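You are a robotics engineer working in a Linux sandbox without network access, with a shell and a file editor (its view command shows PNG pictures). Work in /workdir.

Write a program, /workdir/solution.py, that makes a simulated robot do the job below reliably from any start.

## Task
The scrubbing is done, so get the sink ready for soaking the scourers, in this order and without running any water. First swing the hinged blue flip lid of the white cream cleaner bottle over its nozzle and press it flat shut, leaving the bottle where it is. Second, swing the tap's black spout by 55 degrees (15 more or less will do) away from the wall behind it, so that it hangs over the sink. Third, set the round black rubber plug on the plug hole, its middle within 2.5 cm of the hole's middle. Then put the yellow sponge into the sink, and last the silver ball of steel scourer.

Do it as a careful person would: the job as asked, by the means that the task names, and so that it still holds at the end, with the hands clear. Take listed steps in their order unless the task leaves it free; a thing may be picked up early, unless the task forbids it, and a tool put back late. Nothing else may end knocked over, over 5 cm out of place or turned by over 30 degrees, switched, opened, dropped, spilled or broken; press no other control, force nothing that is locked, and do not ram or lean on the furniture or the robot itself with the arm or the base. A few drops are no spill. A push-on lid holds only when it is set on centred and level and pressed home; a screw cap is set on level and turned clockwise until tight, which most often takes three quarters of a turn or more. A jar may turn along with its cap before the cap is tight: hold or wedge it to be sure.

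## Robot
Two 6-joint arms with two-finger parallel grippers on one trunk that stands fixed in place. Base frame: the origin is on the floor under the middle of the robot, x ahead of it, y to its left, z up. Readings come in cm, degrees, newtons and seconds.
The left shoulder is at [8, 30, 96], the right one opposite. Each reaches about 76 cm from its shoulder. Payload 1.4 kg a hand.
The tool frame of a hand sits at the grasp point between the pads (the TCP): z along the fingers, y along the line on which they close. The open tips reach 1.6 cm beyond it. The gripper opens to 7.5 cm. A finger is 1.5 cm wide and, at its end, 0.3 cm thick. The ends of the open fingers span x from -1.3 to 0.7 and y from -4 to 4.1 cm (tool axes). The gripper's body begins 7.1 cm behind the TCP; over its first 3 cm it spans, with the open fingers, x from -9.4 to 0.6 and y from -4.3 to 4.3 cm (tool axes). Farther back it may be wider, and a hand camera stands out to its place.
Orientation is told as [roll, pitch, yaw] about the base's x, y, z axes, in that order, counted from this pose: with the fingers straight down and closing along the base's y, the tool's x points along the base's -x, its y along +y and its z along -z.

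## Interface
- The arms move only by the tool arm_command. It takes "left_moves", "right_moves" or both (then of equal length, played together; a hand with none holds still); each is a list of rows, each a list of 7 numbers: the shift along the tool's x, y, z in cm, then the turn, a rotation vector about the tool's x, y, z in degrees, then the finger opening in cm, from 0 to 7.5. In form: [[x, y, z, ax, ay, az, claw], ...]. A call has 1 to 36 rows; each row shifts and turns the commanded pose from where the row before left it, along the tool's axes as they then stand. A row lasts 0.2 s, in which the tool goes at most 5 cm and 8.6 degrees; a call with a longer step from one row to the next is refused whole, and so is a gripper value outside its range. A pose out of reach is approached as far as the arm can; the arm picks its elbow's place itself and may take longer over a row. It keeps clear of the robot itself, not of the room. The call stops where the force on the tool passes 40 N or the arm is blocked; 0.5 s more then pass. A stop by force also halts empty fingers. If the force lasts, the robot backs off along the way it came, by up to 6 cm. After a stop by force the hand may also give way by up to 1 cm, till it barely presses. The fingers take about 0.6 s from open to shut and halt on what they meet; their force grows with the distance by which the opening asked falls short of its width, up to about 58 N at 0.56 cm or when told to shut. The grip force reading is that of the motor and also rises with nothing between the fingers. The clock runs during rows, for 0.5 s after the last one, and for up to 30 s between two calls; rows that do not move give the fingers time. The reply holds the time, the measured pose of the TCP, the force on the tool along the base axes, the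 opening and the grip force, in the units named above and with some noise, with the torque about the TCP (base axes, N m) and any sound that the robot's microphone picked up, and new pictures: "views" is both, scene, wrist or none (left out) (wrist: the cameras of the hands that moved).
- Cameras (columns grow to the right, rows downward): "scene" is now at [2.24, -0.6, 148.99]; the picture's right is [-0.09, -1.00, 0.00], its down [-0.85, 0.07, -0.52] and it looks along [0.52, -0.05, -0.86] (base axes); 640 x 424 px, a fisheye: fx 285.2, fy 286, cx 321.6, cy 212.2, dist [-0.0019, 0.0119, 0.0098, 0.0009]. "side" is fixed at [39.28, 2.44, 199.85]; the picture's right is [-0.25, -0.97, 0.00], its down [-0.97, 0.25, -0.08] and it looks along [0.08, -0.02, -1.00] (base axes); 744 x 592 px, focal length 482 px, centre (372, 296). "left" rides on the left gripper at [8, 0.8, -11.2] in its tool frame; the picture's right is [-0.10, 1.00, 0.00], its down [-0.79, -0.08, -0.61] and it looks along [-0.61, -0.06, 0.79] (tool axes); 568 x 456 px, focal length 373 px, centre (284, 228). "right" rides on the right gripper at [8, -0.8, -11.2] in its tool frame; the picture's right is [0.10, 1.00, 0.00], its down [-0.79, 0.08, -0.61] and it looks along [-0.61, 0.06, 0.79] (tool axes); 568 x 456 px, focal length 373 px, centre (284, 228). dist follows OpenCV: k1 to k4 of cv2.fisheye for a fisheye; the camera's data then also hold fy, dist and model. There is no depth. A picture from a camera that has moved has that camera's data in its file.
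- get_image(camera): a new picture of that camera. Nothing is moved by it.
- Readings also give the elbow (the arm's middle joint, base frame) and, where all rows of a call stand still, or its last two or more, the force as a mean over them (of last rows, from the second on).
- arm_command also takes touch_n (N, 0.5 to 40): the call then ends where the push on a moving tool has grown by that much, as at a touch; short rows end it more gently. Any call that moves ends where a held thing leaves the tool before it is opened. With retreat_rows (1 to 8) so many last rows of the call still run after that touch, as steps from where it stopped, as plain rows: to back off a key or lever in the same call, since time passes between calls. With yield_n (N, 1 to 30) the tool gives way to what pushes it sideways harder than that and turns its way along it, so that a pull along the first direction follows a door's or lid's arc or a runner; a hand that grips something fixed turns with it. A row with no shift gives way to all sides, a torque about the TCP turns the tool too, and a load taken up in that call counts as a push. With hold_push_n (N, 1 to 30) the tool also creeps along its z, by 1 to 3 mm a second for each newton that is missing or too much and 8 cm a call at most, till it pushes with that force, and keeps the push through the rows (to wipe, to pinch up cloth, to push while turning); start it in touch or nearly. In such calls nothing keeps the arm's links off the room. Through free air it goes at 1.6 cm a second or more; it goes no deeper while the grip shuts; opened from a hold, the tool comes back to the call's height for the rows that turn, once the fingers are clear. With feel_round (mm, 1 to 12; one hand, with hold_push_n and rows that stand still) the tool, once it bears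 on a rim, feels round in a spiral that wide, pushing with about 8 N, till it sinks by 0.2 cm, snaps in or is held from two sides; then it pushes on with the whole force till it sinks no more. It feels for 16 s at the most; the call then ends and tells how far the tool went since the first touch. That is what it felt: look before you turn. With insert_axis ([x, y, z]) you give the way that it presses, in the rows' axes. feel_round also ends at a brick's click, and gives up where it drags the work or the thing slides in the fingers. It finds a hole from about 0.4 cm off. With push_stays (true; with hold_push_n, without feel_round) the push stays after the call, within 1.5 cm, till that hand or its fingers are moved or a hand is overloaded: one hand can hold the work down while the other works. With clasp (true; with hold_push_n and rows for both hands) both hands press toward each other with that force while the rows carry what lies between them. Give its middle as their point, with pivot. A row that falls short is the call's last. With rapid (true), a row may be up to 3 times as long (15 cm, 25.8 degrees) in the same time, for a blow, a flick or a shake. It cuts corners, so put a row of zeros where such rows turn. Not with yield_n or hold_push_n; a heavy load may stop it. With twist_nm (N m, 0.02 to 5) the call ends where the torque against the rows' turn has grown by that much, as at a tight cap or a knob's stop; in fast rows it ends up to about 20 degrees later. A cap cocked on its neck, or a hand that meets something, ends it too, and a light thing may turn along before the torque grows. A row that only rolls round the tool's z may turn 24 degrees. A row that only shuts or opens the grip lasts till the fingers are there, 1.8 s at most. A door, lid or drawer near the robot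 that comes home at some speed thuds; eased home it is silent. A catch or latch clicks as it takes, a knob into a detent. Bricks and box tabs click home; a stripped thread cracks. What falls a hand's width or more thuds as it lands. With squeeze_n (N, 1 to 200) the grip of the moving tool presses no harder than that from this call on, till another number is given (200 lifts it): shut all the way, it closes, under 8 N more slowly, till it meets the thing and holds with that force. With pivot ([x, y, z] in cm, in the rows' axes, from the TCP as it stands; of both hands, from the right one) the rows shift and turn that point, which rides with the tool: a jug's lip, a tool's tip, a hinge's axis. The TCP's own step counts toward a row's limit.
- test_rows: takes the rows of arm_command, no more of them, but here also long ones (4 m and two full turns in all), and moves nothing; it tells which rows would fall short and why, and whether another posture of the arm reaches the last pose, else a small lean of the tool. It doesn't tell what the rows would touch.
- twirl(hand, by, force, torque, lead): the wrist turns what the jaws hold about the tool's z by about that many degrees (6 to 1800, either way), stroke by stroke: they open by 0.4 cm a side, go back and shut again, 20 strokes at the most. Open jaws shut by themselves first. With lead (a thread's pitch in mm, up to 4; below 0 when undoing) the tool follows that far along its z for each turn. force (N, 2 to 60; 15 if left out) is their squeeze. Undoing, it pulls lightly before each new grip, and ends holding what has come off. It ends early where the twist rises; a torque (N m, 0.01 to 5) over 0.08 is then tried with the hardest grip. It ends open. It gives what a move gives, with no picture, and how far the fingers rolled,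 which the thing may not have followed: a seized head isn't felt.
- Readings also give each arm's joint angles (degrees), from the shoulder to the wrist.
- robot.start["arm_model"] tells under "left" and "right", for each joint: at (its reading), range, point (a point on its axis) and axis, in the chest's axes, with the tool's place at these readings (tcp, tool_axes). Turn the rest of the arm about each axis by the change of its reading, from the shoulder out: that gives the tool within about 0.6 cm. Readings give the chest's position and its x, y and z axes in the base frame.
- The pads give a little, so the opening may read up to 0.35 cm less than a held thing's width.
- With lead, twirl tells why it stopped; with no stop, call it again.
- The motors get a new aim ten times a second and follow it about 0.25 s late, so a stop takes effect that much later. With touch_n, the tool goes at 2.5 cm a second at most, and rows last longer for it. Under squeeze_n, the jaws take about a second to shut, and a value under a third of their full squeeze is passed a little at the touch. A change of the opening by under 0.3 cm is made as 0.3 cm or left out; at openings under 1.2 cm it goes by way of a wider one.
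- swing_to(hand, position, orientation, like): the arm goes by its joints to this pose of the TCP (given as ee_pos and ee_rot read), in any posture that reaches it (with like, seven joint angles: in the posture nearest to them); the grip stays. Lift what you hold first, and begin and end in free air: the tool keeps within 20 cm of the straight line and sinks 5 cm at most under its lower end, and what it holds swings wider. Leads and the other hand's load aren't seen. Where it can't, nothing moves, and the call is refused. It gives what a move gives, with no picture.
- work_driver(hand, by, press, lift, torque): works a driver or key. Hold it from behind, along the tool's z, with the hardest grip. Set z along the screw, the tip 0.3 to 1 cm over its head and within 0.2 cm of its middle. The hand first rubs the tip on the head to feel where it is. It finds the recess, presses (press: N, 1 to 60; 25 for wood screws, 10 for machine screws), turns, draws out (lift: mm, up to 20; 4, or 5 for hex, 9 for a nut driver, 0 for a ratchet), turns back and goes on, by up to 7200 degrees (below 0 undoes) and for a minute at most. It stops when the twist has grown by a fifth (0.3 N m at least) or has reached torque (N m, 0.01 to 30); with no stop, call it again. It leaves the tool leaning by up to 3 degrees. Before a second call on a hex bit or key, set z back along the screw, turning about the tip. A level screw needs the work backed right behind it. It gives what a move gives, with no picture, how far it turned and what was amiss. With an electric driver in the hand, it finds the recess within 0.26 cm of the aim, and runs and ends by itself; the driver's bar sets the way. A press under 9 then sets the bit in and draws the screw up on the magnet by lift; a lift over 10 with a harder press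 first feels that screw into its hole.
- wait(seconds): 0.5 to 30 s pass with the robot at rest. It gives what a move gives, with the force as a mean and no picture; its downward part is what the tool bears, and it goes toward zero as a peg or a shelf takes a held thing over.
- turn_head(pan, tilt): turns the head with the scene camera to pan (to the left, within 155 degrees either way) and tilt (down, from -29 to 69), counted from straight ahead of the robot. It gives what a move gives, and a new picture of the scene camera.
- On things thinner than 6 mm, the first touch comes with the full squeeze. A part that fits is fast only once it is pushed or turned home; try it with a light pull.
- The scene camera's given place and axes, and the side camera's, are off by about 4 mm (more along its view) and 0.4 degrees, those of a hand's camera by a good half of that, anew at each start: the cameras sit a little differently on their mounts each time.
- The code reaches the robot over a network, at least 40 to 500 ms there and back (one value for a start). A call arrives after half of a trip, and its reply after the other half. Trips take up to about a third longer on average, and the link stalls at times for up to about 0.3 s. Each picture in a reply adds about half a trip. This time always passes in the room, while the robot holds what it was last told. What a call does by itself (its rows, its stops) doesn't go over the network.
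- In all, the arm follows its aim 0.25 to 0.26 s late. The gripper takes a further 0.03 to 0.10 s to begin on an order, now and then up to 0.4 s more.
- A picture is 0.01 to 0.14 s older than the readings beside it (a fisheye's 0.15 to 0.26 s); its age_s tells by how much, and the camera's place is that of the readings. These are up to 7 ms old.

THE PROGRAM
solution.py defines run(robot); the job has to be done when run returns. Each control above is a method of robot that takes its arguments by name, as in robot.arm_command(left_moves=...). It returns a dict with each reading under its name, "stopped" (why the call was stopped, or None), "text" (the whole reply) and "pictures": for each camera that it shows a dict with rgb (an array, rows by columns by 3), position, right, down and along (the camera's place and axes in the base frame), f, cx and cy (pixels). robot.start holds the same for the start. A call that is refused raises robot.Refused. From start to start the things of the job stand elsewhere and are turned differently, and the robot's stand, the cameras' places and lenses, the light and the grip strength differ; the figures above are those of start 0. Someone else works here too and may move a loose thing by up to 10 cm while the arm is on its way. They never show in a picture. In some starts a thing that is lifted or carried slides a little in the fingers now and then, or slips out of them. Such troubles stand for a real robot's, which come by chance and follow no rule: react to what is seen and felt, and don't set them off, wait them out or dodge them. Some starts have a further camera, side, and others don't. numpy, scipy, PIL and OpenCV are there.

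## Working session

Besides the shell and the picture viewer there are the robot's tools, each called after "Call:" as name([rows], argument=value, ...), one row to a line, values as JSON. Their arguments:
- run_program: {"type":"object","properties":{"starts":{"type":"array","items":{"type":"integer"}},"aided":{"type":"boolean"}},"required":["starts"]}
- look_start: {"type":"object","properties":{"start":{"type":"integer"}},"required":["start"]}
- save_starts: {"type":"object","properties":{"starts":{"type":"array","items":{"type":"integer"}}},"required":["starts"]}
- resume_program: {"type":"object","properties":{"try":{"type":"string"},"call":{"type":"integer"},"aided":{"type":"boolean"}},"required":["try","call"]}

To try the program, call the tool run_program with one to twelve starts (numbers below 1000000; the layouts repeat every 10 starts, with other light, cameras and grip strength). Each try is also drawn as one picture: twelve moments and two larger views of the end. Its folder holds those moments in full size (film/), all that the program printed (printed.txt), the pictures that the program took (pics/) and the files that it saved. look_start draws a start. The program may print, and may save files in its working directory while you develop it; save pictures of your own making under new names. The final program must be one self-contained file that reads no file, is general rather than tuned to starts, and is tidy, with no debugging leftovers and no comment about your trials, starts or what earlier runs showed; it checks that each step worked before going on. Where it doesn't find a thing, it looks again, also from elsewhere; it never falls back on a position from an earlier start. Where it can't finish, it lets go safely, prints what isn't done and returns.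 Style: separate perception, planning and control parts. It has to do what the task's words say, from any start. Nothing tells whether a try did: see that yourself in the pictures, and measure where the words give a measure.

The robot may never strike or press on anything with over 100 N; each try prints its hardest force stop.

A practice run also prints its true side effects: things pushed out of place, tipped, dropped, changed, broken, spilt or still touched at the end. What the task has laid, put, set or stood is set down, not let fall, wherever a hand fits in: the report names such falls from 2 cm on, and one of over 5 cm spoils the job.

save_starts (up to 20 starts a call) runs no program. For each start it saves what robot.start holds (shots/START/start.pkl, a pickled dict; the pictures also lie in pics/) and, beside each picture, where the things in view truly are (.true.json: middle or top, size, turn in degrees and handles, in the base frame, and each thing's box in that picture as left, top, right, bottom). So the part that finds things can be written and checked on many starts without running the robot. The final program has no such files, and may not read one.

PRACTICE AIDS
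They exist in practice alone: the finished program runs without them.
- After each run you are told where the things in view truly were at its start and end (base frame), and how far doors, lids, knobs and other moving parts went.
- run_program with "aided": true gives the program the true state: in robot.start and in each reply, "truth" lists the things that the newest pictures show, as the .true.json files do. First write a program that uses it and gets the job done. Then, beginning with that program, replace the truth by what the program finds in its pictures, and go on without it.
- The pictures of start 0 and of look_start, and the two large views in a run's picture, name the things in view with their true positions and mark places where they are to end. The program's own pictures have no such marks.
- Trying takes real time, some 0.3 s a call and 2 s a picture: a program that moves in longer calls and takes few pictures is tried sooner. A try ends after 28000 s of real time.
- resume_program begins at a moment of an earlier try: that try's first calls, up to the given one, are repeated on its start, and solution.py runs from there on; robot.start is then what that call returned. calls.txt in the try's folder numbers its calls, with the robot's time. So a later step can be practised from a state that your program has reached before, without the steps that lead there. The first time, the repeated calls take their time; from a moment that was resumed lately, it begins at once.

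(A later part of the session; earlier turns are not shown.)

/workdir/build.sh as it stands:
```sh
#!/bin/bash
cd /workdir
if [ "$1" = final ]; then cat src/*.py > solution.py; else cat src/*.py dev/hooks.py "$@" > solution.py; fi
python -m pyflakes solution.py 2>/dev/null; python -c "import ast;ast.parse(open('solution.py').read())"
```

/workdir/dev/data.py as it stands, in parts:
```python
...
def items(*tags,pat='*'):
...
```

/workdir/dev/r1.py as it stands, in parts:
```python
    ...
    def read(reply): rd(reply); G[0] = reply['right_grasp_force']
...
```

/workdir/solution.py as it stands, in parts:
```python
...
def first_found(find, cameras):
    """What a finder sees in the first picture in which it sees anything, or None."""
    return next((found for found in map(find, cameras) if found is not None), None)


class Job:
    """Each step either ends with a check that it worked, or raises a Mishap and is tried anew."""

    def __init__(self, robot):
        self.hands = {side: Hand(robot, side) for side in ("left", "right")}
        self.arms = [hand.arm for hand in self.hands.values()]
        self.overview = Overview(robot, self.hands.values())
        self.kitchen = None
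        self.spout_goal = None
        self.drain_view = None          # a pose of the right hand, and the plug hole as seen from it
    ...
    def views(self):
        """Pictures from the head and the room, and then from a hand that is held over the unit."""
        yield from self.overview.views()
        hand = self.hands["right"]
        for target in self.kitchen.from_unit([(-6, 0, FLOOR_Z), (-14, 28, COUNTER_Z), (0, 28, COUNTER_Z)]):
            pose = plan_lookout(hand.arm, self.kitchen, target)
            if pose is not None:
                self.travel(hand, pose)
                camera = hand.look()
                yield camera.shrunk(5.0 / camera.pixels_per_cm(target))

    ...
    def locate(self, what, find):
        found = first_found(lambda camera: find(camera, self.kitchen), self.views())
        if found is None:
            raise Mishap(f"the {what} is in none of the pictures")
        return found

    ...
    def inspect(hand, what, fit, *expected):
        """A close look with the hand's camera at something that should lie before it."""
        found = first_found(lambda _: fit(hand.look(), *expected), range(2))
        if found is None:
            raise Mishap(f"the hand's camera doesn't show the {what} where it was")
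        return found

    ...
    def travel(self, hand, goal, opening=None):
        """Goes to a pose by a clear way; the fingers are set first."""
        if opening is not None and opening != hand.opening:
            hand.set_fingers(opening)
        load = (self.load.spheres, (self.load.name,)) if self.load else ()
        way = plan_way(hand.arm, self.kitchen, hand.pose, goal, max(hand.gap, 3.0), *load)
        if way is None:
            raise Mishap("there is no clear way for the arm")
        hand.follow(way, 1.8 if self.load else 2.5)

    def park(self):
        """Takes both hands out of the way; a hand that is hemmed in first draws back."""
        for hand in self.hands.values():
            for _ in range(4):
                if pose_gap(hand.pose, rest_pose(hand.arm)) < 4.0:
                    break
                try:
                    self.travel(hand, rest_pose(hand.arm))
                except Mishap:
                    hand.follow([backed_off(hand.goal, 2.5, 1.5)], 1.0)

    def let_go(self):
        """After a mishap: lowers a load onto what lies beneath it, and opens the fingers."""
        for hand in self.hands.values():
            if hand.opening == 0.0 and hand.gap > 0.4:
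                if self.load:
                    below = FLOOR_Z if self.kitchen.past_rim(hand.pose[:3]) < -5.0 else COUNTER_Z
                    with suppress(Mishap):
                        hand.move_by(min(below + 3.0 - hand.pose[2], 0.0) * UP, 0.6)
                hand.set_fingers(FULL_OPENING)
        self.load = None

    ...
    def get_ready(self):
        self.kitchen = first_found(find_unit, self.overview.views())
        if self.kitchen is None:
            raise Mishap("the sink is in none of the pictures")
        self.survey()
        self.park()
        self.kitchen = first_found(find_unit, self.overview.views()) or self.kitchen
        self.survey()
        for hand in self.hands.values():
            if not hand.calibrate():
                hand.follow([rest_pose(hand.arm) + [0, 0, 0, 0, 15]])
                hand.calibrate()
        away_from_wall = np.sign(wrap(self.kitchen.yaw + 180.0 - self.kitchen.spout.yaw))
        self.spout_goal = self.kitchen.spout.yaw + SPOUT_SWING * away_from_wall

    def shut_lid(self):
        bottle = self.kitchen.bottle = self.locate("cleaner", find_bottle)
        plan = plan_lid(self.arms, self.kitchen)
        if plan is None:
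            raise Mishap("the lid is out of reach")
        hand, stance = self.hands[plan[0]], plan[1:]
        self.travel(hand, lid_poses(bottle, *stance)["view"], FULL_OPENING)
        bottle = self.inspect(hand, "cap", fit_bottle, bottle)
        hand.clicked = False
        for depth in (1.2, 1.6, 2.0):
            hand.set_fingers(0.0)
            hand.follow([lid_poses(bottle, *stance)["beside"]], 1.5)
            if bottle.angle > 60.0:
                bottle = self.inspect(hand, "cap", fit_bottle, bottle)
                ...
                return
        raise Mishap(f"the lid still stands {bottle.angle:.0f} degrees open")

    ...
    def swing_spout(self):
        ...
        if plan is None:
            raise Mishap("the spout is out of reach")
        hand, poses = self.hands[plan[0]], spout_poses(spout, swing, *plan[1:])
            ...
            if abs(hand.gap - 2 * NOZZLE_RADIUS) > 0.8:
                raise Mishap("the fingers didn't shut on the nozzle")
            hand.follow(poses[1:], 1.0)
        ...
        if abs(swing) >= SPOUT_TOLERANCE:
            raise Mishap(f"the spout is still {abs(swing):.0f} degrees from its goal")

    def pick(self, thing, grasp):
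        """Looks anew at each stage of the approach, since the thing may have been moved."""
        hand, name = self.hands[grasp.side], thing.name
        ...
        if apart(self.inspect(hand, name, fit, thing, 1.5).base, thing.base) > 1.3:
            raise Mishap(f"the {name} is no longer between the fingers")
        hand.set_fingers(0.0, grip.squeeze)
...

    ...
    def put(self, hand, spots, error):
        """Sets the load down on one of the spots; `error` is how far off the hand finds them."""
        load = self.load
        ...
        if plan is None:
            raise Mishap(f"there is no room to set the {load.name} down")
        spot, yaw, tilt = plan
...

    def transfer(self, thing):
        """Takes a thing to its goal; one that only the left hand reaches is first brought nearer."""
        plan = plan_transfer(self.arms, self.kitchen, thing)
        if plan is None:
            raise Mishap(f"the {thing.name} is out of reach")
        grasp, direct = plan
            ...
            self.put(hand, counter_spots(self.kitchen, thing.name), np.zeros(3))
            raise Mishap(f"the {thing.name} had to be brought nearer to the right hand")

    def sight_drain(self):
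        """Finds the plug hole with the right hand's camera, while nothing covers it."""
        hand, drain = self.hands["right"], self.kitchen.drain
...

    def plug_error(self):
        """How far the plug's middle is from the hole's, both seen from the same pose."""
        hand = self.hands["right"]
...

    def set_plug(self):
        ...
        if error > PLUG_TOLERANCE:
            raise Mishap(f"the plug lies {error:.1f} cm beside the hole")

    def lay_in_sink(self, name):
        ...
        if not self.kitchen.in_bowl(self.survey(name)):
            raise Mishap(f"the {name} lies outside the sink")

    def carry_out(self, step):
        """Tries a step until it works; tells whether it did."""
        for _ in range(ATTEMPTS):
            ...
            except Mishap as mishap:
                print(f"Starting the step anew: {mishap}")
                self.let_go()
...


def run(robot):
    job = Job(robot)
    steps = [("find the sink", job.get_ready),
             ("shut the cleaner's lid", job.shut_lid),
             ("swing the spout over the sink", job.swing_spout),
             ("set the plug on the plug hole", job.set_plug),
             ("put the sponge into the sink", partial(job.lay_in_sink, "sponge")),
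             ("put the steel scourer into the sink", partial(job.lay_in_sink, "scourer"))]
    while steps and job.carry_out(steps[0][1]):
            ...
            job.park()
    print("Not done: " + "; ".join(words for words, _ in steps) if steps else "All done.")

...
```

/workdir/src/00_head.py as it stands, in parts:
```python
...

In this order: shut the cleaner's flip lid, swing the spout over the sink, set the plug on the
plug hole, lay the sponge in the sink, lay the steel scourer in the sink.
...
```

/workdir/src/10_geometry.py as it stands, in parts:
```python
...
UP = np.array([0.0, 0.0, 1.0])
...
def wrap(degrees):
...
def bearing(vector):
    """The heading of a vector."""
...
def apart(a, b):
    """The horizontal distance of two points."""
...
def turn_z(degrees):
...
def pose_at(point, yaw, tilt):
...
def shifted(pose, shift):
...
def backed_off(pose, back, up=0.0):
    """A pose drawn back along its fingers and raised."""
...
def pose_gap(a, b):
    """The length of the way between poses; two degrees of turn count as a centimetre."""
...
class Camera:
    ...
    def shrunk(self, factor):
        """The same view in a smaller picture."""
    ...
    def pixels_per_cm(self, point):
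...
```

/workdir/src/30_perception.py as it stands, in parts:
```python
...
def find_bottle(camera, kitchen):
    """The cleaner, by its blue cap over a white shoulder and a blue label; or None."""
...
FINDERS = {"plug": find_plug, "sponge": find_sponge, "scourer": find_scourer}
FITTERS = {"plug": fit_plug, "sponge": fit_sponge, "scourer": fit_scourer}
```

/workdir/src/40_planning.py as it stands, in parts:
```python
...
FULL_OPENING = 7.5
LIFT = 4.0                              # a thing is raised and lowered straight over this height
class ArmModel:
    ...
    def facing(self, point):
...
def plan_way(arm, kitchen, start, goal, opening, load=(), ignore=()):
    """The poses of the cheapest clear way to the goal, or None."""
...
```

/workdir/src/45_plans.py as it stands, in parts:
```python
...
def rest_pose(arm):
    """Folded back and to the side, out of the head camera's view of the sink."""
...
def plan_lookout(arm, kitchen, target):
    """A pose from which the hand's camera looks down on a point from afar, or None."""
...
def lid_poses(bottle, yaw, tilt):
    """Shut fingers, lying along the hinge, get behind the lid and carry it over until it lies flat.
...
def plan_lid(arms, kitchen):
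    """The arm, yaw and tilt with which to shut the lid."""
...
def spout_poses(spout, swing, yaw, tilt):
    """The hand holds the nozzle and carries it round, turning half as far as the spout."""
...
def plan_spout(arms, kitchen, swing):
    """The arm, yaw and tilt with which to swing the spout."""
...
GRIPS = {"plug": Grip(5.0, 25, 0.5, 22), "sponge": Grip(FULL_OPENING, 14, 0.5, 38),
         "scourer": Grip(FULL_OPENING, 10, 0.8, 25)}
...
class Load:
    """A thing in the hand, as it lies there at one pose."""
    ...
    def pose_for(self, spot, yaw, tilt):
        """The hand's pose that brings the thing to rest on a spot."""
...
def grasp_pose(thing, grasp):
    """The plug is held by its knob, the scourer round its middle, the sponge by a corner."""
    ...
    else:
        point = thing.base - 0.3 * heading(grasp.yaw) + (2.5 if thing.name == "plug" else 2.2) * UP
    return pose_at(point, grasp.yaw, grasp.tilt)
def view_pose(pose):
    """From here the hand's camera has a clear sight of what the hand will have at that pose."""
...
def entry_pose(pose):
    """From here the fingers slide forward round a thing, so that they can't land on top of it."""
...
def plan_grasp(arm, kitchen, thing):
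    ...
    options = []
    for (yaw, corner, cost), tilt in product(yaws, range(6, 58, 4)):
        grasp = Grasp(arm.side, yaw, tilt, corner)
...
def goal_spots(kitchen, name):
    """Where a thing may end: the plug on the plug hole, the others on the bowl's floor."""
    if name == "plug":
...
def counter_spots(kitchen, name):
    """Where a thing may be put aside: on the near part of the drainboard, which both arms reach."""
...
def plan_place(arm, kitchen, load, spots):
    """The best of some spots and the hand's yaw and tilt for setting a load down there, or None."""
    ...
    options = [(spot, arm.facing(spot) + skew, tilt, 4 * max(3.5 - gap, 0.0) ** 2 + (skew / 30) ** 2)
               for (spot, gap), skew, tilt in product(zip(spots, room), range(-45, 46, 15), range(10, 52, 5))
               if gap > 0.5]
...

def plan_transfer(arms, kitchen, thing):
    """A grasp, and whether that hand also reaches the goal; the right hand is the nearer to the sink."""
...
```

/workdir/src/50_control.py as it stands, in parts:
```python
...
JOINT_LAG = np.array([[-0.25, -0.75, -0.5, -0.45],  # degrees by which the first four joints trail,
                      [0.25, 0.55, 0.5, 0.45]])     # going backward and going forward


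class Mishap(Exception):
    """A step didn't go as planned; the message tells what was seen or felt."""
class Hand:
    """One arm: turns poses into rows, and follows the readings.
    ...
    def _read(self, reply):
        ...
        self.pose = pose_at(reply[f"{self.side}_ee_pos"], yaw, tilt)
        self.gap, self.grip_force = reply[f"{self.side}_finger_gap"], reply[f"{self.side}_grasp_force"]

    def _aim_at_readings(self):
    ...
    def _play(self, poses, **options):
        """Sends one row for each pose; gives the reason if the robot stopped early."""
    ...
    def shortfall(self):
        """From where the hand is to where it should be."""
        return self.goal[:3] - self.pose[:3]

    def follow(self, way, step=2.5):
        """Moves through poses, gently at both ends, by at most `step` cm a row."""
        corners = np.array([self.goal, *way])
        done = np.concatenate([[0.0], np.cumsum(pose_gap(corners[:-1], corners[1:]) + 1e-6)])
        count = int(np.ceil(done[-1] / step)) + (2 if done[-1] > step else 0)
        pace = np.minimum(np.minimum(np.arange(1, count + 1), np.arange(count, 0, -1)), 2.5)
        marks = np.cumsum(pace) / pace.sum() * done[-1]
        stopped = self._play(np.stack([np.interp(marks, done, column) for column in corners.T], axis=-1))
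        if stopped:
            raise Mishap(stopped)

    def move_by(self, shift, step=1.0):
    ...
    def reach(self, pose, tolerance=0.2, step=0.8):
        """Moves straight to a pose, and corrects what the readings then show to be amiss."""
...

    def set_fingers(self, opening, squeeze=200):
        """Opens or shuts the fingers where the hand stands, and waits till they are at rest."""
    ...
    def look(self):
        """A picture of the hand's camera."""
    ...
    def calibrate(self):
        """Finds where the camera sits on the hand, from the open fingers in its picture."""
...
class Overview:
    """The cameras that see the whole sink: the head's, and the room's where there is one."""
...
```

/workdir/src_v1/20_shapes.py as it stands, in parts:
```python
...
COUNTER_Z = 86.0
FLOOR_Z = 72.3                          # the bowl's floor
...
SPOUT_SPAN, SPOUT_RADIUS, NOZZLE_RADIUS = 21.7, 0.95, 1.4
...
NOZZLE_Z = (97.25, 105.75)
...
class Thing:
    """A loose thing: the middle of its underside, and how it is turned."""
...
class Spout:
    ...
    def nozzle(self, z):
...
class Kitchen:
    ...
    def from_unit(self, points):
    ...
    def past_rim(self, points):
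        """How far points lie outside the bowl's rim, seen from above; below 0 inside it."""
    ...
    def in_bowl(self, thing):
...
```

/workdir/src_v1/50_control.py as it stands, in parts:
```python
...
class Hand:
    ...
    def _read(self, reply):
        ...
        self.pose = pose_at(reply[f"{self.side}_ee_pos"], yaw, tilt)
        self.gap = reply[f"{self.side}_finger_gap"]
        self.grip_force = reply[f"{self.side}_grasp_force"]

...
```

```bash
cd /workdir && python - <<'EOF'
import re
p='src/50_control.py'; s=open(p).read()
s=s.replace('''                      [0.25, 0.55, 0.5, 0.45]])     # going backward and going forward
''','''                      [0.25, 0.55, 0.5, 0.45]])     # going backward and going forward
EMPTY_GAP = 0.1                                     # shut fingers with nothing between them read less
''')
s=s.replace('''        return self.goal[:3] - self.pose[:3]

''','''        return self.goal[:3] - self.pose[:3]

    @property
    def holding(self):
        return self.opening == 0.0 and self.gap > EMPTY_GAP

''')
s=s.replace('''        stopped = self._play(np.stack([np.interp(marks, done, column) for column in corners.T], axis=-1))
        if stopped:
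            raise Mishap(stopped)
''','''        poses = np.stack([np.interp(marks, done, column) for column in corners.T], axis=-1)
        for _ in range(5):
            stopped = self._play(poses)
            if not stopped:
                return
            if "held thing" not in stopped or not self._still_holding():
                break
            poses = poses[np.argmin(pose_gap(poses, self.pose)):]
        raise Mishap(stopped)

    def _still_holding(self):
        """A thing that only shifts in the fingers can also stop a move."""
        self._read(self.robot.wait(seconds=1.5))
        return self.holding
''')
s=s.replace('''        self.gap, self.grip_force = reply[f"{self.side}_finger_gap"], reply[f"{self.side}_grasp_force"]
''','''        self.gap = reply[f"{self.side}_finger_gap"]
''')
open(p,'w').write(s)

p='src/45_plans.py'; s=open(p).read()
s=s.replace('''(2.5 if thing.name == "plug" else 2.2) * UP''','''(3.2 if thing.name == "plug" else 2.5) * UP''')
s=s.replace("product(yaws, range(6, 58, 4))","product(yaws, range(6, 64, 4))")
s=s.replace("range(-45, 46, 15), range(10, 52, 5))","range(-45, 46, 15), range(10, 56, 5))")
open(p,'w').write(s)
EOF
cat > src/60_job.py <<'EOF'


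# ======================================================================================
# The job
# ======================================================================================

SPOUT_SWING, SPOUT_TOLERANCE = 55.0, 7.0
PLUG_AIM, PLUG_TOLERANCE = 1.3, 2.0     # from the hole's middle: when it is set, and at the end
ATTEMPTS = 8


def first_found(find, cameras):
    """What a finder sees in the first picture in which it sees anything, or None."""
    return next((found for found in map(find, cameras) if found is not None), None)


class Job:
    """Each step either ends with a check that it worked, or raises a Mishap and is tried anew."""

    def __init__(self, robot):
        self.hands = {side: Hand(robot, side) for side in ("left", "right")}
        self.arms = [hand.arm for hand in self.hands.values()]
        self.overview = Overview(robot, self.hands.values())
        self.kitchen = None
        self.spout_goal = None
        self.drain_view = None          # a pose of the right hand, and the plug hole as seen from it
        self.drain_seen = None
        self.load = None

    # ---- finding things ----

    def views(self):
        """Pictures from the head and the room, and then from a hand that is held over the unit."""
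        yield from self.overview.views()
        hand = self.hands["right"]
        for target in self.kitchen.from_unit([(-6, 0, FLOOR_Z), (-14, 28, COUNTER_Z), (0, 28, COUNTER_Z)]):
            pose = plan_lookout(hand.arm, self.kitchen, target)
            if pose is not None:
                self.travel(hand, pose)
                camera = hand.look()
                yield camera.shrunk(5.0 / camera.pixels_per_cm(target))

    def survey(self):
        """Brings the places of the loose things up to date, as far as the head's camera shows them."""
        camera = next(self.overview.views())
        self.kitchen.bottle = self.kitchen.bottle or find_bottle(camera, self.kitchen)
        found = {name: find(camera, self.kitchen) for name, find in FINDERS.items()}
        self.kitchen.things.update({name: thing for name, thing in found.items() if thing})
        return found

    def locate(self, what, find):
        found = first_found(lambda camera: find(camera, self.kitchen), self.views())
        if found is None:
            raise Mishap(f"the {what} is in none of the pictures")
        return found

    def locate_thing(self, name):
        self.kitchen.things[name] = self.survey()[name] or self.locate(name, FINDERS[name])
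        return self.kitchen.things[name]

    @staticmethod
    def inspect(hand, what, fit, *expected):
        """A close look with the hand's camera at something that should lie before it."""
        found = first_found(lambda _: fit(hand.look(), *expected), range(2))
        if found is None:
            raise Mishap(f"the hand's camera doesn't show the {what} where it was")
        return found

    # ---- getting about ----

    def travel(self, hand, goal, opening=None):
        """Goes to a pose by a clear way; the fingers are set first."""
        if opening is not None and opening != hand.opening:
            hand.set_fingers(opening)
        load = (self.load.spheres, (self.load.name,)) if self.load else ()
        way = plan_way(hand.arm, self.kitchen, hand.pose, goal, max(hand.gap, 3.0), *load)
        if way is None:
            raise Mishap("there is no clear way for the arm")
        hand.follow(way, 1.8 if self.load else 2.5)

    def park(self):
        """Takes both hands out of the way; a hand that is hemmed in first draws back."""
        for hand in self.hands.values():
            for _ in range(4):
                if pose_gap(hand.pose, rest_pose(hand.arm)) < 4.0:
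                    break
                try:
                    self.travel(hand, rest_pose(hand.arm))
                except Mishap:
                    hand.follow([backed_off(hand.goal, 2.5, 1.5)], 1.0)

    def let_go(self):
        """After a mishap: lowers a load onto what lies beneath it, and opens the fingers."""
        for hand in self.hands.values():
            if hand.holding and self.load:
                with suppress(Mishap):
                    hand.lower(free_drop(self.kitchen, self.load, hand.pose))
            if hand.holding:
                hand.set_fingers(FULL_OPENING)
        self.load = None

    # ---- the steps ----

    def get_ready(self):
        self.kitchen = first_found(find_unit, self.overview.views())
        if self.kitchen is None:
            raise Mishap("the sink is in none of the pictures")
        self.survey()
        self.park()
        self.kitchen = first_found(find_unit, self.overview.views()) or self.kitchen
        self.survey()
        for hand in self.hands.values():
            if not hand.calibrate():
                hand.follow([rest_pose(hand.arm) + [0, 0, 0, 0, 15]])
                hand.calibrate()
        away_from_wall = np.sign(wrap(self.kitchen.yaw + 180.0 - self.kitchen.spout.yaw))
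        self.spout_goal = self.kitchen.spout.yaw + SPOUT_SWING * away_from_wall

    def shut_lid(self):
        bottle = self.kitchen.bottle = self.locate("cleaner", find_bottle)
        plan = plan_lid(self.arms, self.kitchen)
        if plan is None:
            raise Mishap("the lid is out of reach")
        hand, stance = self.hands[plan[0]], plan[1:]
        self.travel(hand, lid_poses(bottle, *stance)["view"], FULL_OPENING)
        bottle = self.inspect(hand, "cap", fit_bottle, bottle)
        hand.clicked = False
        for depth in (1.2, 1.6, 2.0):
            hand.set_fingers(0.0)
            hand.follow([lid_poses(bottle, *stance)["beside"]], 1.5)
            if bottle.angle > 60.0:
                bottle = self.inspect(hand, "cap", fit_bottle, bottle)
            poses = lid_poses(bottle, *stance)
            hand.reach(poses["behind"])
            hand.follow(poses["sweep"], 0.5)
            while not hand.clicked and hand.goal[2] > poses["sweep"][-1][2] - depth:
                hand.move_by(-0.3 * UP)
            hand.follow([shifted(poses["sweep"][-1], 3 * UP), backed_off(poses["sweep"][-1], 5.0, 3.0)], 1.2)
            hand.follow([poses["view"]], 1.5)
            hand.set_fingers(FULL_OPENING)
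            bottle = self.inspect(hand, "cap", fit_bottle, bottle)
            self.kitchen.bottle.angle = bottle.angle
            if bottle.angle < (12.0 if hand.clicked else 3.0 if depth == 2.0 else 0.0):
                return
        raise Mishap(f"the lid still stands {bottle.angle:.0f} degrees open")

    def spout_error(self):
        self.kitchen.spout = self.locate("spout", find_spout)
        return wrap(self.spout_goal - self.kitchen.spout.yaw)

    def swing_spout(self):
        swing = self.spout_error()
        if abs(swing) < SPOUT_TOLERANCE:
            return
        spout, plan = self.kitchen.spout, plan_spout(self.arms, self.kitchen, swing)
        if plan is None:
            raise Mishap("the spout is out of reach")
        hand, poses = self.hands[plan[0]], spout_poses(spout, swing, *plan[1:])
        self.travel(hand, backed_off(poses[0], 7.0), 6.0)
        for back in (3.5, 0.0):
            error = self.inspect(hand, "nozzle", fit_nozzle, spout) - spout.nozzle(np.mean(NOZZLE_Z))
            spout = replace(spout, pivot=spout.pivot + error)
            poses = spout_poses(spout, swing, *plan[1:])
            hand.reach(backed_off(poses[0], back), 0.3)
        hand.set_fingers(0.0, 20)
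        try:
            if abs(hand.gap - 2 * NOZZLE_RADIUS) > 0.8:
                raise Mishap("the fingers didn't shut on the nozzle")
            hand.follow(poses[1:], 1.0)
        finally:
            self.kitchen.spout.yaw += wrap(bearing(hand.pose[:3] - spout.pivot) - spout.yaw)
            hand.set_fingers(6.0)
            hand.follow([backed_off(hand.goal, 7.0)], 1.2)
        self.park()
        swing = self.spout_error()
        if abs(swing) >= SPOUT_TOLERANCE:
            raise Mishap(f"the spout is still {abs(swing):.0f} degrees from its goal")

    def pick(self, thing, grasp):
        """Looks anew at each stage of the approach, since the thing may have been moved."""
        hand, name = self.hands[grasp.side], thing.name
        grip, fit = GRIPS[name], FITTERS[name]
        self.travel(hand, view_pose(grasp_pose(thing, grasp)), grip.opening)
        thing = self.inspect(hand, name, fit, thing, 3.0)
        hand.reach(entry_pose(grasp_pose(thing, grasp)), 0.4)
        thing = self.inspect(hand, name, fit, thing, 1.5)
        pose = grasp_pose(thing, grasp)
        hand.reach(entry_pose(pose), 0.3)
        hand.reach(pose, 0.25, 0.6)
        if apart(self.inspect(hand, name, fit, thing, 1.5).base, thing.base) > 1.3:
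            raise Mishap(f"the {name} is no longer between the fingers")
        hand.set_fingers(0.0, grip.squeeze)
        self.load = Load(thing, hand.pose)
        self.check_hold(hand)
        hand.move_by((LIFT + 0.5) * UP, 0.8)
        self.check_hold(hand)
        return hand

    def check_hold(self, hand):
        if hand.gap < GRIPS[self.load.name].least_gap:
            raise Mishap(f"the fingers have no firm hold of the {self.load.name}")

    def put(self, hand, spots, error):
        """Sets the load down on one of the spots; `error` is how far off the hand finds them."""
        load = self.load
        plan = plan_place(hand.arm, self.kitchen, load, spots)
        if plan is None:
            raise Mishap(f"there is no room to set the {load.name} down")
        spot, yaw, tilt = plan
        pose = load.pose_for(spot + error, yaw, tilt)
        self.travel(hand, shifted(pose, LIFT * UP))
        hand.reach(shifted(pose, 1.5 * UP), 0.3)
        if not hand.holding:
            raise Mishap(f"the {load.name} has left the fingers")
        hand.lower(1.7)
        hand.set_fingers(GRIPS[load.name].opening)
        self.load = None
        self.kitchen.things[load.name] = Thing(load.name, spot)
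        hand.follow([entry_pose(hand.goal), view_pose(hand.goal)], 0.8)

    def transfer(self, thing):
        """Takes a thing to its goal; one that only the left hand reaches is first brought nearer."""
        plan = plan_transfer(self.arms, self.kitchen, thing)
        if plan is None:
            raise Mishap(f"the {thing.name} is out of reach")
        grasp, direct = plan
        hand = self.pick(thing, grasp)
        if direct:
            self.put(hand, goal_spots(self.kitchen, thing.name), self.drain_seen - self.kitchen.drain)
        else:
            self.put(hand, counter_spots(self.kitchen, thing.name), np.zeros(3))
            raise Mishap(f"the {thing.name} had to be brought nearer to the right hand")

    def sight_drain(self):
        """Finds the plug hole with the right hand's camera, while nothing covers it."""
        hand, drain = self.hands["right"], self.kitchen.drain
        self.drain_view = backed_off(pose_at(drain + UP, hand.arm.facing(drain) + 20.0, 30.0), 9.0)
        self.travel(hand, self.drain_view, FULL_OPENING)
        hand.reach(self.drain_view, 0.3)
        self.drain_seen = self.inspect(hand, "plug hole", fit_drain, drain)
        self.park()

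    def plug_error(self):
        """How far the plug's middle is from the hole's, both seen from the same pose."""
        hand = self.hands["right"]
        self.travel(hand, self.drain_view, FULL_OPENING)
        hand.reach(self.drain_view, 0.3)
        plug = self.inspect(hand, "plug", fit_plug, Thing("plug", self.drain_seen + 0.5 * UP), 3.0)
        return apart(plug.base, self.drain_seen)

    def set_plug(self):
        if self.drain_seen is None:
            self.sight_drain()
        self.transfer(self.locate_thing("plug"))
        error = self.plug_error()
        if error > PLUG_AIM:
            raise Mishap(f"the plug lies {error:.1f} cm beside the hole")

    def lay_in_sink(self, name):
        self.transfer(self.locate_thing(name))
        self.park()
        if not self.kitchen.in_bowl(self.locate_thing(name)):
            raise Mishap(f"the {name} lies outside the sink")

    def carry_out(self, step):
        """Tries a step until it works; tells whether it did."""
        for _ in range(ATTEMPTS):
            try:
                if self.kitchen:
                    self.park()
                step()
                return True
            except Mishap as mishap:
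                print(f"Starting the step anew: {mishap}")
                self.let_go()
        return False


def run(robot):
    job = Job(robot)
    steps = [("find the sink", job.get_ready),
             ("shut the cleaner's lid", job.shut_lid),
             ("swing the spout over the sink", job.swing_spout),
             ("set the plug on the plug hole", job.set_plug),
             ("put the sponge into the sink", partial(job.lay_in_sink, "sponge")),
             ("put the steel scourer into the sink", partial(job.lay_in_sink, "scourer"))]
    while steps and job.carry_out(steps[0][1]):
        del steps[0]
    if job.kitchen:
        with suppress(Mishap):
            job.park()
    print("Not done: " + "; ".join(words for words, _ in steps) if steps else "All done.")
EOF
python - <<'EOF'
p='/workdir/src/50_control.py'; s=open(p).read()
s=s.replace('''    def set_fingers(self''','''    def lower(self, depth):
        """Goes straight down by so much, or till the hand is held up by what lies beneath it."""
        for _ in range(int(np.ceil(depth))):
            if self.shortfall[2] < -0.8:
                break
            self.move_by(-depth / np.ceil(depth) * UP, 0.5)

    def set_fingers(self''')
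open(p,'w').write(s)
p='/workdir/src/45_plans.py'; s=open(p).read()
s=s.replace('''def plan_transfer(''','''def free_drop(kitchen, load, pose):
    """How far a load is above the counter or the bowl's floor."""
    base = pose[:3] + turn_z(pose[3]) @ load.offset
    return max(base[2] - (FLOOR_Z if kitchen.past_rim(base) < 0.0 else COUNTER_Z), 0.0)


def plan_transfer(''')
open(p,'w').write(s)
EOF
cat > dev/r4.py <<'EOF'


_gr = Job.get_ready
def _get_ready(self):
    _gr(self)
    h = self.hands['right']
    for sq in (10, 14, 25):
        h.set_fingers(0.0, sq); h._still_holding(); print('EMPTY', sq, h.gap); h.set_fingers(2.5)
Job.get_ready = _get_ready
EOF
./build.sh dev/r4.py
```

```text
(no output)
```

Call:
run_program(starts=[3,9,1])

```text
start 3: the program ran to its end; ended at 282 s after 127 calls; force stops 0; side effects: none; picture: runs/015_start3/film.png
truly, at the start (base frame, cm): cream cleaner flip lid middle [49.8, 16.5, 108.2], turned to 120.0 degrees (shut 0.0, open 150.0); tap spout middle [82.8, -22.4, 110.6], turned to 55.0 degrees (shut -100.0, open 60.0); sink plug middle [47.3, -2.0, 87.5], turned 106.0 degrees; plug hole top [61.5, -28.8, 71.8], turned -90.0 degrees; sponge middle [63.3, 3.6, 88.0]; sink top [63.8, -28.8, 72.4], turned -90.0 degrees; steel scourer middle [42.5, 4.5, 87.7]; oven knob middle [33.7, 32.5, 79.0], turned to 0.0 degrees (shut 0.0, open 240.0); small burner cap middle [50.5, 39.9, 86.4], turned -90.0 degrees; pan support middle [50.5, 39.9, 86.2], turned -90.0 degrees; cream cleaner middle [46.5, 16.5, 96.3], turned -90.0 degrees; sponge cloth middle [63.1, 2.6, 86.5], its own corners [[57.5, 11.7, 86.2], [56.9, -6.2, 86.2], [57.7, -6.0, 86.6], [58.3, 11.8, 86.6]], 53% lying open; pan support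 middle [76.0, 39.9, 86.2], turned -90.0 degrees; belly pot middle [76.0, 39.9, 92.7], turned -138.0 degrees; pot lid middle [76.0, 39.9, 99.5], turned -90.0 degrees; right sink cupboard door middle [37.3, -34.8, 46.4], turned to 0.0 degrees (shut 0.0, open 88.0)
truly, at the end (base frame, cm): cream cleaner flip lid middle [46.5, 16.5, 107.0], turned to -0.0 degrees (shut 0.0, open 150.0); tap spout middle [75.2, -17.9, 110.6], turned to 9.0 degrees (shut -100.0, open 60.0); sink plug middle [61.7, -28.6, 73.6], turned 88.0 degrees; plug hole top [61.5, -28.8, 71.8], turned -90.0 degrees; sponge middle [72.1, -19.8, 73.9]; sink top [63.8, -28.8, 72.4], turned -90.0 degrees; steel scourer middle [57.6, -19.1, 74.1]; small burner cap middle [50.5, 39.9, 86.4], turned -90.0 degrees; pan support middle [50.5, 39.9, 86.2], turned -90.0 degrees; oven knob middle [33.7, 32.5, 79.0], turned to 0.0 degrees (shut 0.0, open 240.0); cream cleaner middle [46.5, 16.5, 96.3], turned -90.0 degrees; back right ring knob middle [33.7, 56.5, 79.0], turned to 0.0 degrees (shut 0.0, open 160.0); front right ring knob middle [33.7, 64.0, 79.0], turned to 0.0 degrees (shut 0.0, open 160.0); pan support middle [50.5, 70.9, 86.2], turned -90.0 degrees; front left ring knob middle [33.7, 71.5, 79.0], turned to 0.0 degrees (shut 0.0, open 160.0)
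truly, parts that move: cream cleaner flip lid turns from 0 (shut) to 150 (open) degrees: 120 at the start, -0 to 120 on the way, -0 at the end; tap spout turns from -100 (shut) to 60 (open) degrees: 55 at the start, 4 to 55 on the way, 9 at the end; oven knob turns from 0 (shut) to 240 (open) degrees: 0 at the start, 0 to 0 on the way, 0 at the end; right sink cupboard door turns from 0 (shut) to 88 (open) degrees: 0 at the start, 0 to 0 on the way, 0 at the end; tap lever turns from 0 (shut) to 30 (open) degrees: 0 at the start, 0 to 0 on the way, 0 at the end; tap heat knob turns from 0 (shut) to 95 (open) degrees: -0 at the start, -0 to -0 on the way, -0 at the end; back right ring knob turns from 0 (shut) to 160 (open) degrees: 0 at the start, 0 to 0 on the way, 0 at the end; front right ring knob turns from 0 (shut) to 160 (open) degrees: 0 at the start, 0 to 0 on the way, 0 at the end
> [ 71.7  -19.49  72.7 ] yaw 2 q=[0.79, 0.78]
  [236] find_scourer -> [41.93  4.36 86.  ] yaw 0 q=[]
  [236] find_plug -> [ 62.14 -29.14  72.3 ] yaw 0 q=[]
  [236] find_sponge -> [ 71.74 -19.48  72.7 ] yaw 2 q=[0.79, 0.77]
  [236] find_scourer -> [41.93  4.36 86.  ] yaw 0 q=[]
  [236] plan_place -> (array([ 56.66, -19.7 ,  72.3 ]), 56.491364998448546, 25) q=[]
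  [236] plan_transfer -> (Grasp(side='right', yaw=43.72170661238355, tilt=26, corner=0), True) q=[]
[245] right [39.87  2.27 94.72 43.4  26.3 ] short [-0.05  0.06 -0.03] gap 7.51 grip 0.1 F [-4.1, -3.9, -2.1]  
  [245] fit_scourer -> [42.78  6.65 86.78] yaw 0 q=[0.69, 1.67]
[248] right [40.54  4.61 90.07 43.99 26.3 ] short [-0.   -0.1  -0.09] gap 7.51 grip 0.0 F [-0.7, -2.1, 1.6]  
  [248] fit_scourer -> [41.93  5.66 87.02] yaw 0 q=[0.61, 1.35]
[250] right [39.93  3.58 90.21 43.5  26.1 ] short [-0.24 -0.06  0.01] gap 7.51 grip 0.0 F [2.4, 2.1, -0.5]  
[252] right [41.84  5.44 89.67 43.5  25.9 ] short [-0.13  0.01 -0.15] gap 7.51 grip 0.1 F [-4.9, -4.4, -1.7]  
  [252] fit_scourer -> [42.07  5.56 86.94] yaw 0 q=[0.69, 1.45]
[256] right [41.95  5.53 89.69 43.5  26.1 ] short [-0.24 -0.08 -0.17] gap 4.03 grip 6.2 F [-3.8, -4.0, 0.3]  
[257] right [41.96  5.54 89.7  43.5  26.1 ] short [-0.25 -0.09 -0.18] gap 4.03 grip 6.5 F [-4.6, -3.9, -0.6]  
[260] right [41.85  5.34 94.33 43.54 25.9 ] short [-0.14  0.11 -0.31] gap 3.26 grip 7.4 F [4.9, 3.9, 1.0]  
  [260] plan_place -> (array([ 56.66, -19.7 ,  72.3 ]), 56.491364998448546, 25) q=[]
[268] right [ 57.57 -19.36  79.49  56.28  24.8 ] short [ 0.03 -0.04  0.09] gap 3.26 grip 6.9 F [-10.4, -0.8, -0.1]  
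[269] right [ 57.57 -19.41  77.09  56.3   24.9 ] short [ 0.03  0.01 -0.01] gap 3.26 grip 7.5 F [-3.8, 0.5, 1.4]  
[271] right [ 57.73 -19.38  76.41  56.22  25.1 ] short [-0.13 -0.02 -0.18] gap 3.26 grip 6.9 F [-1.0, 0.3, 1.7]  
[272] right [ 57.84 -19.39  76.05  56.27  25.3 ] short [-0.24 -0.01 -0.67] gap 3.26 grip 7.7 F [-1.1, 0.8, 3.9]  
[274] right [ 57.89 -19.38  75.86  56.27  25.3 ] short [-0.29 -0.02 -0.48] gap 7.47 grip 0.1 F [0.2, 0.4, 2.7]  
[277] right [ 56.17 -21.33  81.35  56.46  24.6 ] short [ 0.03 -0.19  0.27] gap 7.47 grip 0.1 F [1.0, 0.8, -1.2]  
[282] right [ 34.52 -33.99 107.99  -8.05  60.2 ] short [ 0.21 -0.05  0.01] gap 7.47 grip 0.0 F [-0.1, 1.4, 1.3]  
  [282] find_plug -> [ 62.14 -29.14  72.3 ] yaw 0 q=[]
  [282] find_sponge -> [ 71.67 -19.44  72.7 ] yaw 2 q=[0.79, 0.78]
  [282] find_scourer -> [ 58.19 -18.84  72.3 ] yaw 0 q=[]
All done.

start 9: the program ran to its end; ended at 265 s after 149 calls; force stops 0; side effects: cream cleaner tipped; cream cleaner on the floor; cream cleaner was pushed out of place; picture: runs/015_start9/film.png
truly, at the start (base frame, cm): cream cleaner flip lid middle [49.8, 26.5, 108.2], turned to 120.0 degrees (shut 0.0, open 150.0); tap spout middle [82.8, -12.4, 110.6], turned to 55.0 degrees (shut -100.0, open 60.0); sink plug middle [48.6, 9.3, 87.5], turned -105.0 degrees; plug hole top [61.5, -18.7, 71.8], turned -90.0 degrees; sponge middle [63.3, 13.6, 88.0]; sink top [63.8, -18.8, 72.4], turned -90.0 degrees; steel scourer middle [42.5, 14.5, 87.7]; oven knob middle [33.7, 42.5, 79.0], turned to 0.0 degrees (shut 0.0, open 240.0); pan support middle [50.5, 49.9, 86.2], turned -90.0 degrees; cream cleaner middle [46.5, 26.5, 96.3], turned -90.0 degrees; sponge cloth middle [63.1, 12.6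, 86.5], its own corners [[57.5, 21.7, 86.2], [56.9, 3.8, 86.2], [57.7, 4.0, 86.6], [58.3, 21.8, 86.6]], 53% lying open; belly pot middle [76.0, 49.9, 92.7], turned -138.0 degrees; pan support middle [76.0, 49.9, 86.2], turned -90.0 degrees; pot lid middle [76.0, 49.9, 99.5], turned -90.0 degrees; right sink cupboard door middle [37.3, -24.8, 46.4], turned to 0.0 degrees (shut 0.0, open 88.0)
truly, at the end (base frame, cm): tap spout middle [82.8, -12.4, 110.6], turned to 55.0 degrees (shut -100.0, open 60.0); sink plug middle [48.6, 9.3, 87.5], turned -105.0 degrees; plug hole top [61.5, -18.7, 71.8], turned -90.0 degrees; sponge middle [63.3, 13.6, 88.0]; sink top [63.8, -18.8, 72.4], turned -90.0 degrees; steel scourer middle [42.5, 14.5, 87.7]; oven knob middle [33.7, 42.5, 79.0], turned to 0.0 degrees (shut 0.0, open 240.0); small burner cap middle [50.5, 49.9, 86.4], turned -90.0 degrees; pan support middle [50.5, 49.9, 86.2], turned -90.0 degrees; back right ring knob middle [33.7, 66.5, 79.0], turned to 0.0 degrees (shut 0.0, open 160.0); front right ring knob middle [33.7, 74.0, 79.0], turned to 0.0 degrees (shut 0.0, open 160.0)
truly, parts that move: cream cleaner flip lid turns from 0 (shut) to 150 (open) degrees: 120 at the start, 0 to 124.7 on the way, 0 at the end; tap spout turns from -100 (shut) to 60 (open) degrees: 55 at the start, 55 to 55 on the way, 55 at the end; oven knob turns from 0 (shut) to 240 (open) degrees: 0 at the start, 0 to 0 on the way, 0 at the end; right sink cupboard door turns from 0 (shut) to 88 (open) degrees: 0 at the start, 0 to 0 on the way, 0 at the end; back right ring knob turns from 0 (shut) to 160 (open) degrees: 0 at the start, 0 to 0 on the way, 0 at the end; front right ring knob turns from 0 (shut) to 160 (open)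 degrees: 0 at the start, 0 to 0 on the way, 0 at the end; tap heat knob turns from 0 (shut) to 95 (open) degrees: -0 at the start, -0 to -0 on the way, -0 at the end; tap lever turns from 0 (shut) to 30 (open) degrees: 0 at the start, 0 to 0 on the way, 0 at the end
 1.65 104.15  28.47  24.7 ] short [-0.03 -0.18  0.22] gap 7.47 grip 0.0 F [-3.5, -6.2, -5.1]  
  [204] find_bottle -> None q=[0.23]
  [204] plan_lookout -> None q=[]
Starting the step anew: the cleaner is in none of the pictures
[210] right [ 34.51 -34.02 108.17  -8.53  60.8 ] short [ 0.21 -0.02 -0.17] gap 7.47 grip 0.1 F [2.4, 1.5, 1.3]  
  [210] find_bottle -> None q=[0.39]
  [210] find_bottle -> None q=[0.38]
  [210] find_bottle -> None q=[0.33]
  [210] find_bottle -> None q=[0.37]
  [210] plan_lookout -> [ 45.85 -20.72  95.51  13.11   5.  ] q=[]
[223] right [ 45.62 -20.8   95.59  12.57   5.2 ] short [ 0.23  0.08 -0.08] gap 7.47 grip 0.0 F [-9.4, -2.1, -3.1]  
  [223] find_bottle -> None q=[-0.13]
  [223] plan_lookout -> [ 32.85   1.47 104.37  28.28  25.  ] q=[]
[227] right [ 32.65   1.62 104.13  28.32  24.8 ] short [ 0.2  -0.15  0.24] gap 7.47 grip 0.0 F [-3.8, -5.9, -5.1]  
  [227] find_bottle -> [ 43.94  51.55 106.6 ] yaw -178 angle 120.0 q=[0.66, 0.0]
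  [227] plan_lid -> ('left', np.float64(71.52961497113665), 82) q=[]
[232] left [ 40.36  43.96 108.97  70.95  81.83] short [-0.1   0.13  0.17] gap 7.5 grip 0.1 F [-3.2, 0.1, -1.4]  
  [232] fit_bottle -> None q=[1.14, -0.0]
  [232] fit_bottle -> None q=[1.15, -0.0]
Starting the step anew: the hand's camera doesn't show the cap where it was
[239] left [ 32.13  42.28 108.29  25.5   60.7 ] short [ 0.15 -0.02 -0.29] gap 7.5 grip 0.1 F [1.0, -0.7, -2.9]  
[244] right [ 34.4  -33.86 108.2   -8.46  60.9 ] short [ 0.32 -0.18 -0.2 ] gap 7.47 grip 0.1 F [1.2, 1.9, 3.4]  
  [244] find_bottle -> None q=[0.39]
  [244] find_bottle -> None q=[0.42]
  [244] find_bottle -> None q=[0.39]
  [244] find_bottle -> None q=[0.39]
  [244] plan_lookout -> [ 45.85 -20.72  95.51  13.11   5.  ] q=[]
[256] right [ 45.58 -20.77  95.6   12.86   5.2 ] short [ 0.27  0.05 -0.09] gap 7.47 grip 0.1 F [-10.8, -3.2, -4.5]  
  [256] find_bottle -> None q=[0.11]
  [256] plan_lookout -> [ 32.85   1.47 104.37  28.28  25.  ] q=[]
[260] right [ 32.77   1.53 104.15  28.53  24.8 ] short [ 0.08 -0.06  0.22] gap 7.47 grip 0.2 F [-4.1, -6.2, -5.1]  
  [260] find_bottle -> None q=[0.24]
  [260] plan_lookout -> None q=[]
Starting the step anew: the cleaner is in none of the pictures
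[265] right [ 34.34 -33.93 108.08  -8.59  61.  ] short [ 0.38 -0.11 -0.08] gap 7.47 grip 0.1 F [1.3, 2.1, 0.3]  
Not done: shut the cleaner's lid; swing the spout over the sink; set the plug on the plug hole; put the sponge into the sink; put the steel scourer into the sink

start 1: the program ran to its end; ended at 305 s after 131 calls; force stops 0; side effects: none; picture: runs/015_start1/film.png
truly, at the start (base frame, cm): cream cleaner flip lid middle [44.8, 26.5, 108.2], turned to 120.0 degrees (shut 0.0, open 150.0); tap spout middle [77.8, -12.4, 110.6], turned to 55.0 degrees (shut -100.0, open 60.0); sink plug middle [46.9, 17.3, 87.5], turned -20.0 degrees; plug hole top [56.5, -18.7, 71.8], turned -90.0 degrees; sponge middle [58.3, 13.6, 88.0]; sink top [58.8, -18.8, 72.4], turned -90.0 degrees; steel scourer middle [37.5, 14.5, 87.7]; small burner cap middle [45.5, 49.9, 86.4], turned -90.0 degrees; pan support middle [45.5, 49.9, 86.2], turned -90.0 degrees; oven knob middle [28.7, 42.5, 79.0], turned to 0.0 degrees (shut 0.0, open 240.0); cream cleaner middle [41.5, 26.5, 96.3], turned -90.0 degrees; pan support middle [71.0, 49.9, 86.2], turned -90.0 degrees; belly pot middle [71.0, 49.9, 92.7], turned -138.0 degrees; sponge cloth middle [58.1, 12.6, 86.5], its own corners [[52.5, 21.7, 86.2], [51.9, 3.8, 86.2], [52.7, 4.0, 86.6], [53.3, 21.8, 86.6]], 53% lying open; pot lid middle [71.0, 49.9, 99.5], turned -90.0 degrees; hand soap bottle middle [79.9, -32.6, 92.1], turned -90.0 degrees
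truly, at the end (base frame, cm): cream cleaner flip lid middle [41.5, 26.5, 107.0], turned to -0.0 degrees (shut 0.0, open 150.0); tap spout middle [69.5, -6.7, 110.6], turned to 1.8 degrees (shut -100.0, open 60.0); sink plug middle [56.2, -18.8, 73.6], turned -36.0 degrees; plug hole top [56.5, -18.7, 71.8], turned -90.0 degrees; sponge middle [66.1, -9.4, 73.9]; sink top [58.8, -18.8, 72.4], turned -90.0 degrees; steel scourer middle [63.8, -25.2, 74.1]; cream cleaner middle [41.5, 26.5, 96.3], turned -90.0 degrees; small burner cap middle [45.5, 49.9, 86.4], turned -90.0 degrees; pan support middle [45.5, 49.9, 86.2], turned -90.0 degrees; oven knob middle [28.7, 42.5, 79.0], turned to 0.0 degrees (shut 0.0, open 240.0); back right ring knob middle [28.7, 66.5, 79.0], turned to 0.0 degrees (shut 0.0, open 160.0); pot lid middle [71.0, 49.9, 99.5], turned -90.0 degrees; belly pot middle [71.0, 49.9, 92.7], turned -138.0 degrees; front right ring knob middle [28.7, 74.0, 79.0], turned to 0.0 degrees (shut 0.0, open 160.0); sponge cloth middle [58.4, 12.3, 86.6], its own corners [[52.6, 21.2, 86.2], [52.5, 3.3, 86.2], [53.3, 3.5, 86.6], [53.4, 21.3, 86.6]], 52% lying open
truly, parts that move: cream cleaner flip lid turns from 0 (shut) to 150 (open) degrees: 120 at the start, -0 to 120 on the way, -0 at the end; tap spout turns from -100 (shut) to 60 (open) degrees: 55 at the start, 1.8 to 55 on the way, 1.8 at the end; oven knob turns from 0 (shut) to 240 (open) degrees: 0 at the start, 0 to 0 on the way, 0 at the end; hand soap pump slides from 0 (shut) to 11 (open) mm: -0 at the start, -0 to -0 on the way, -0 at the end; right sink cupboard door turns from 0 (shut) to 88 (open) degrees: 0 at the start, 0 to 0 on the way, 0 at the end; back right ring knob turns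 from 0 (shut) to 160 (open) degrees: 0 at the start, 0 to 0 on the way, 0 at the end; front right ring knob turns from 0 (shut) to 160 (open) degrees: 0 at the start, 0 to 0 on the way, 0 at the end; tap heat knob turns from 0 (shut) to 95 (open) degrees: -0 at the start, -0 to -0 on the way, -0 at the end
[]
  [255] find_sponge -> [65.84 -8.66 72.7 ] yaw 3 q=[0.75, 0.75]
  [255] find_scourer -> [37.02 15.1  86.  ] yaw 0 q=[]
  [255] find_plug -> [ 56.14 -18.55  72.3 ] yaw 0 q=[]
  [255] find_sponge -> [65.8  -8.64 72.7 ] yaw 2 q=[0.75, 0.75]
  [255] find_scourer -> [37.02 15.1  86.  ] yaw 0 q=[]
  [255] plan_place -> (array([ 63.63, -25.27,  72.3 ]), 4.71549465712784, 30) q=[]
  [255] plan_transfer -> (Grasp(side='right', yaw=55.48696351371739, tilt=30, corner=0), True) q=[]
[267] right [35.24 12.43 94.6  55.2  30.1 ] short [-0.09 -0.05 -0.1 ] gap 7.47 grip 0.1 F [-6.4, -9.0, -3.4]  
  [267] fit_scourer -> [36.93 14.22 85.73] yaw 0 q=[0.69, 1.44]
[270] right [35.36 11.65 88.99 55.1  30.2 ] short [-0.19  0.02 -0.06] gap 7.47 grip 0.1 F [0.5, 1.8, 1.3]  
  [270] fit_scourer -> [37.38 13.79 85.81] yaw 0 q=[0.53, 1.22]
[271] right [35.7  11.23 88.97 54.95 29.9 ] short [-0.08  0.01  0.04] gap 7.47 grip 0.1 F [1.2, 2.3, 0.2]  
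[273] right [37.13 13.6  88.52 55.4  30.2 ] short [ 0.08 -0.06 -0.21] gap 7.47 grip 0.0 F [-5.0, -8.0, -0.6]  
  [273] fit_scourer -> [37.58 14.2  85.63] yaw 0 q=[0.55, 1.13]
[278] right [37.21 13.71 88.56 55.6  30.  ] short [ 0.   -0.17 -0.25] gap 4.12 grip 6.0 F [-1.4, -2.1, 0.6]  
[279] right [37.22 13.72 88.56 55.6  30.1 ] short [-0.01 -0.18 -0.25] gap 4.12 grip 5.8 F [-1.3, -2.6, 0.0]  
[282] right [37.12 13.62 92.38 55.65 29.7 ] short [ 0.09 -0.08  0.43] gap 3.84 grip 6.1 F [0.2, 0.3, -1.7]  
  [282] plan_place -> (array([ 63.63, -25.27,  72.3 ]), 4.71549465712784, 30) q=[]
[290] right [ 63.18 -25.42  79.09   4.95  30.4 ] short [-0.06  0.04 -0.15] gap 3.84 grip 6.0 F [-8.7, -0.3, 1.2]  
[292] right [ 63.14 -25.46  76.63   4.7   30.1 ] short [-0.02  0.08 -0.19] gap 3.84 grip 6.5 F [-1.0, -0.1, 1.8]  
[293] right [ 63.13 -25.51  75.8    4.7   30.1 ] short [-0.01  0.13 -0.21] gap 3.84 grip 6.3 F [1.0, 0.6, 0.8]  
[295] right [ 63.27 -25.47  75.16   4.7   30.4 ] short [-0.15  0.09 -0.42] gap 3.85 grip 6.8 F [-2.0, 0.0, 2.4]  
[297] right [ 63.26 -25.51  75.14   4.6   30.4 ] short [-0.14  0.13 -0.4 ] gap 7.5 grip 0.0 F [-2.8, 0.4, 2.4]  
[300] right [ 60.07 -25.78  80.46   4.6   29.7 ] short [0.06 0.15 0.27] gap 7.5 grip 0.1 F [1.2, 1.2, -2.5]  
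[305] right [ 34.57 -34.09 108.1   -8.6   60.7 ] short [ 0.15  0.03 -0.1 ] gap 7.5 grip 0.2 F [1.3, 1.5, 1.6]  
  [305] find_plug -> [ 56.14 -18.55  72.3 ] yaw 0 q=[]
  [305] find_sponge -> [65.84 -8.66 72.7 ] yaw 3 q=[0.74, 0.73]
  [305] find_scourer -> [ 63.33 -25.17  72.3 ] yaw 0 q=[]
All done.
```

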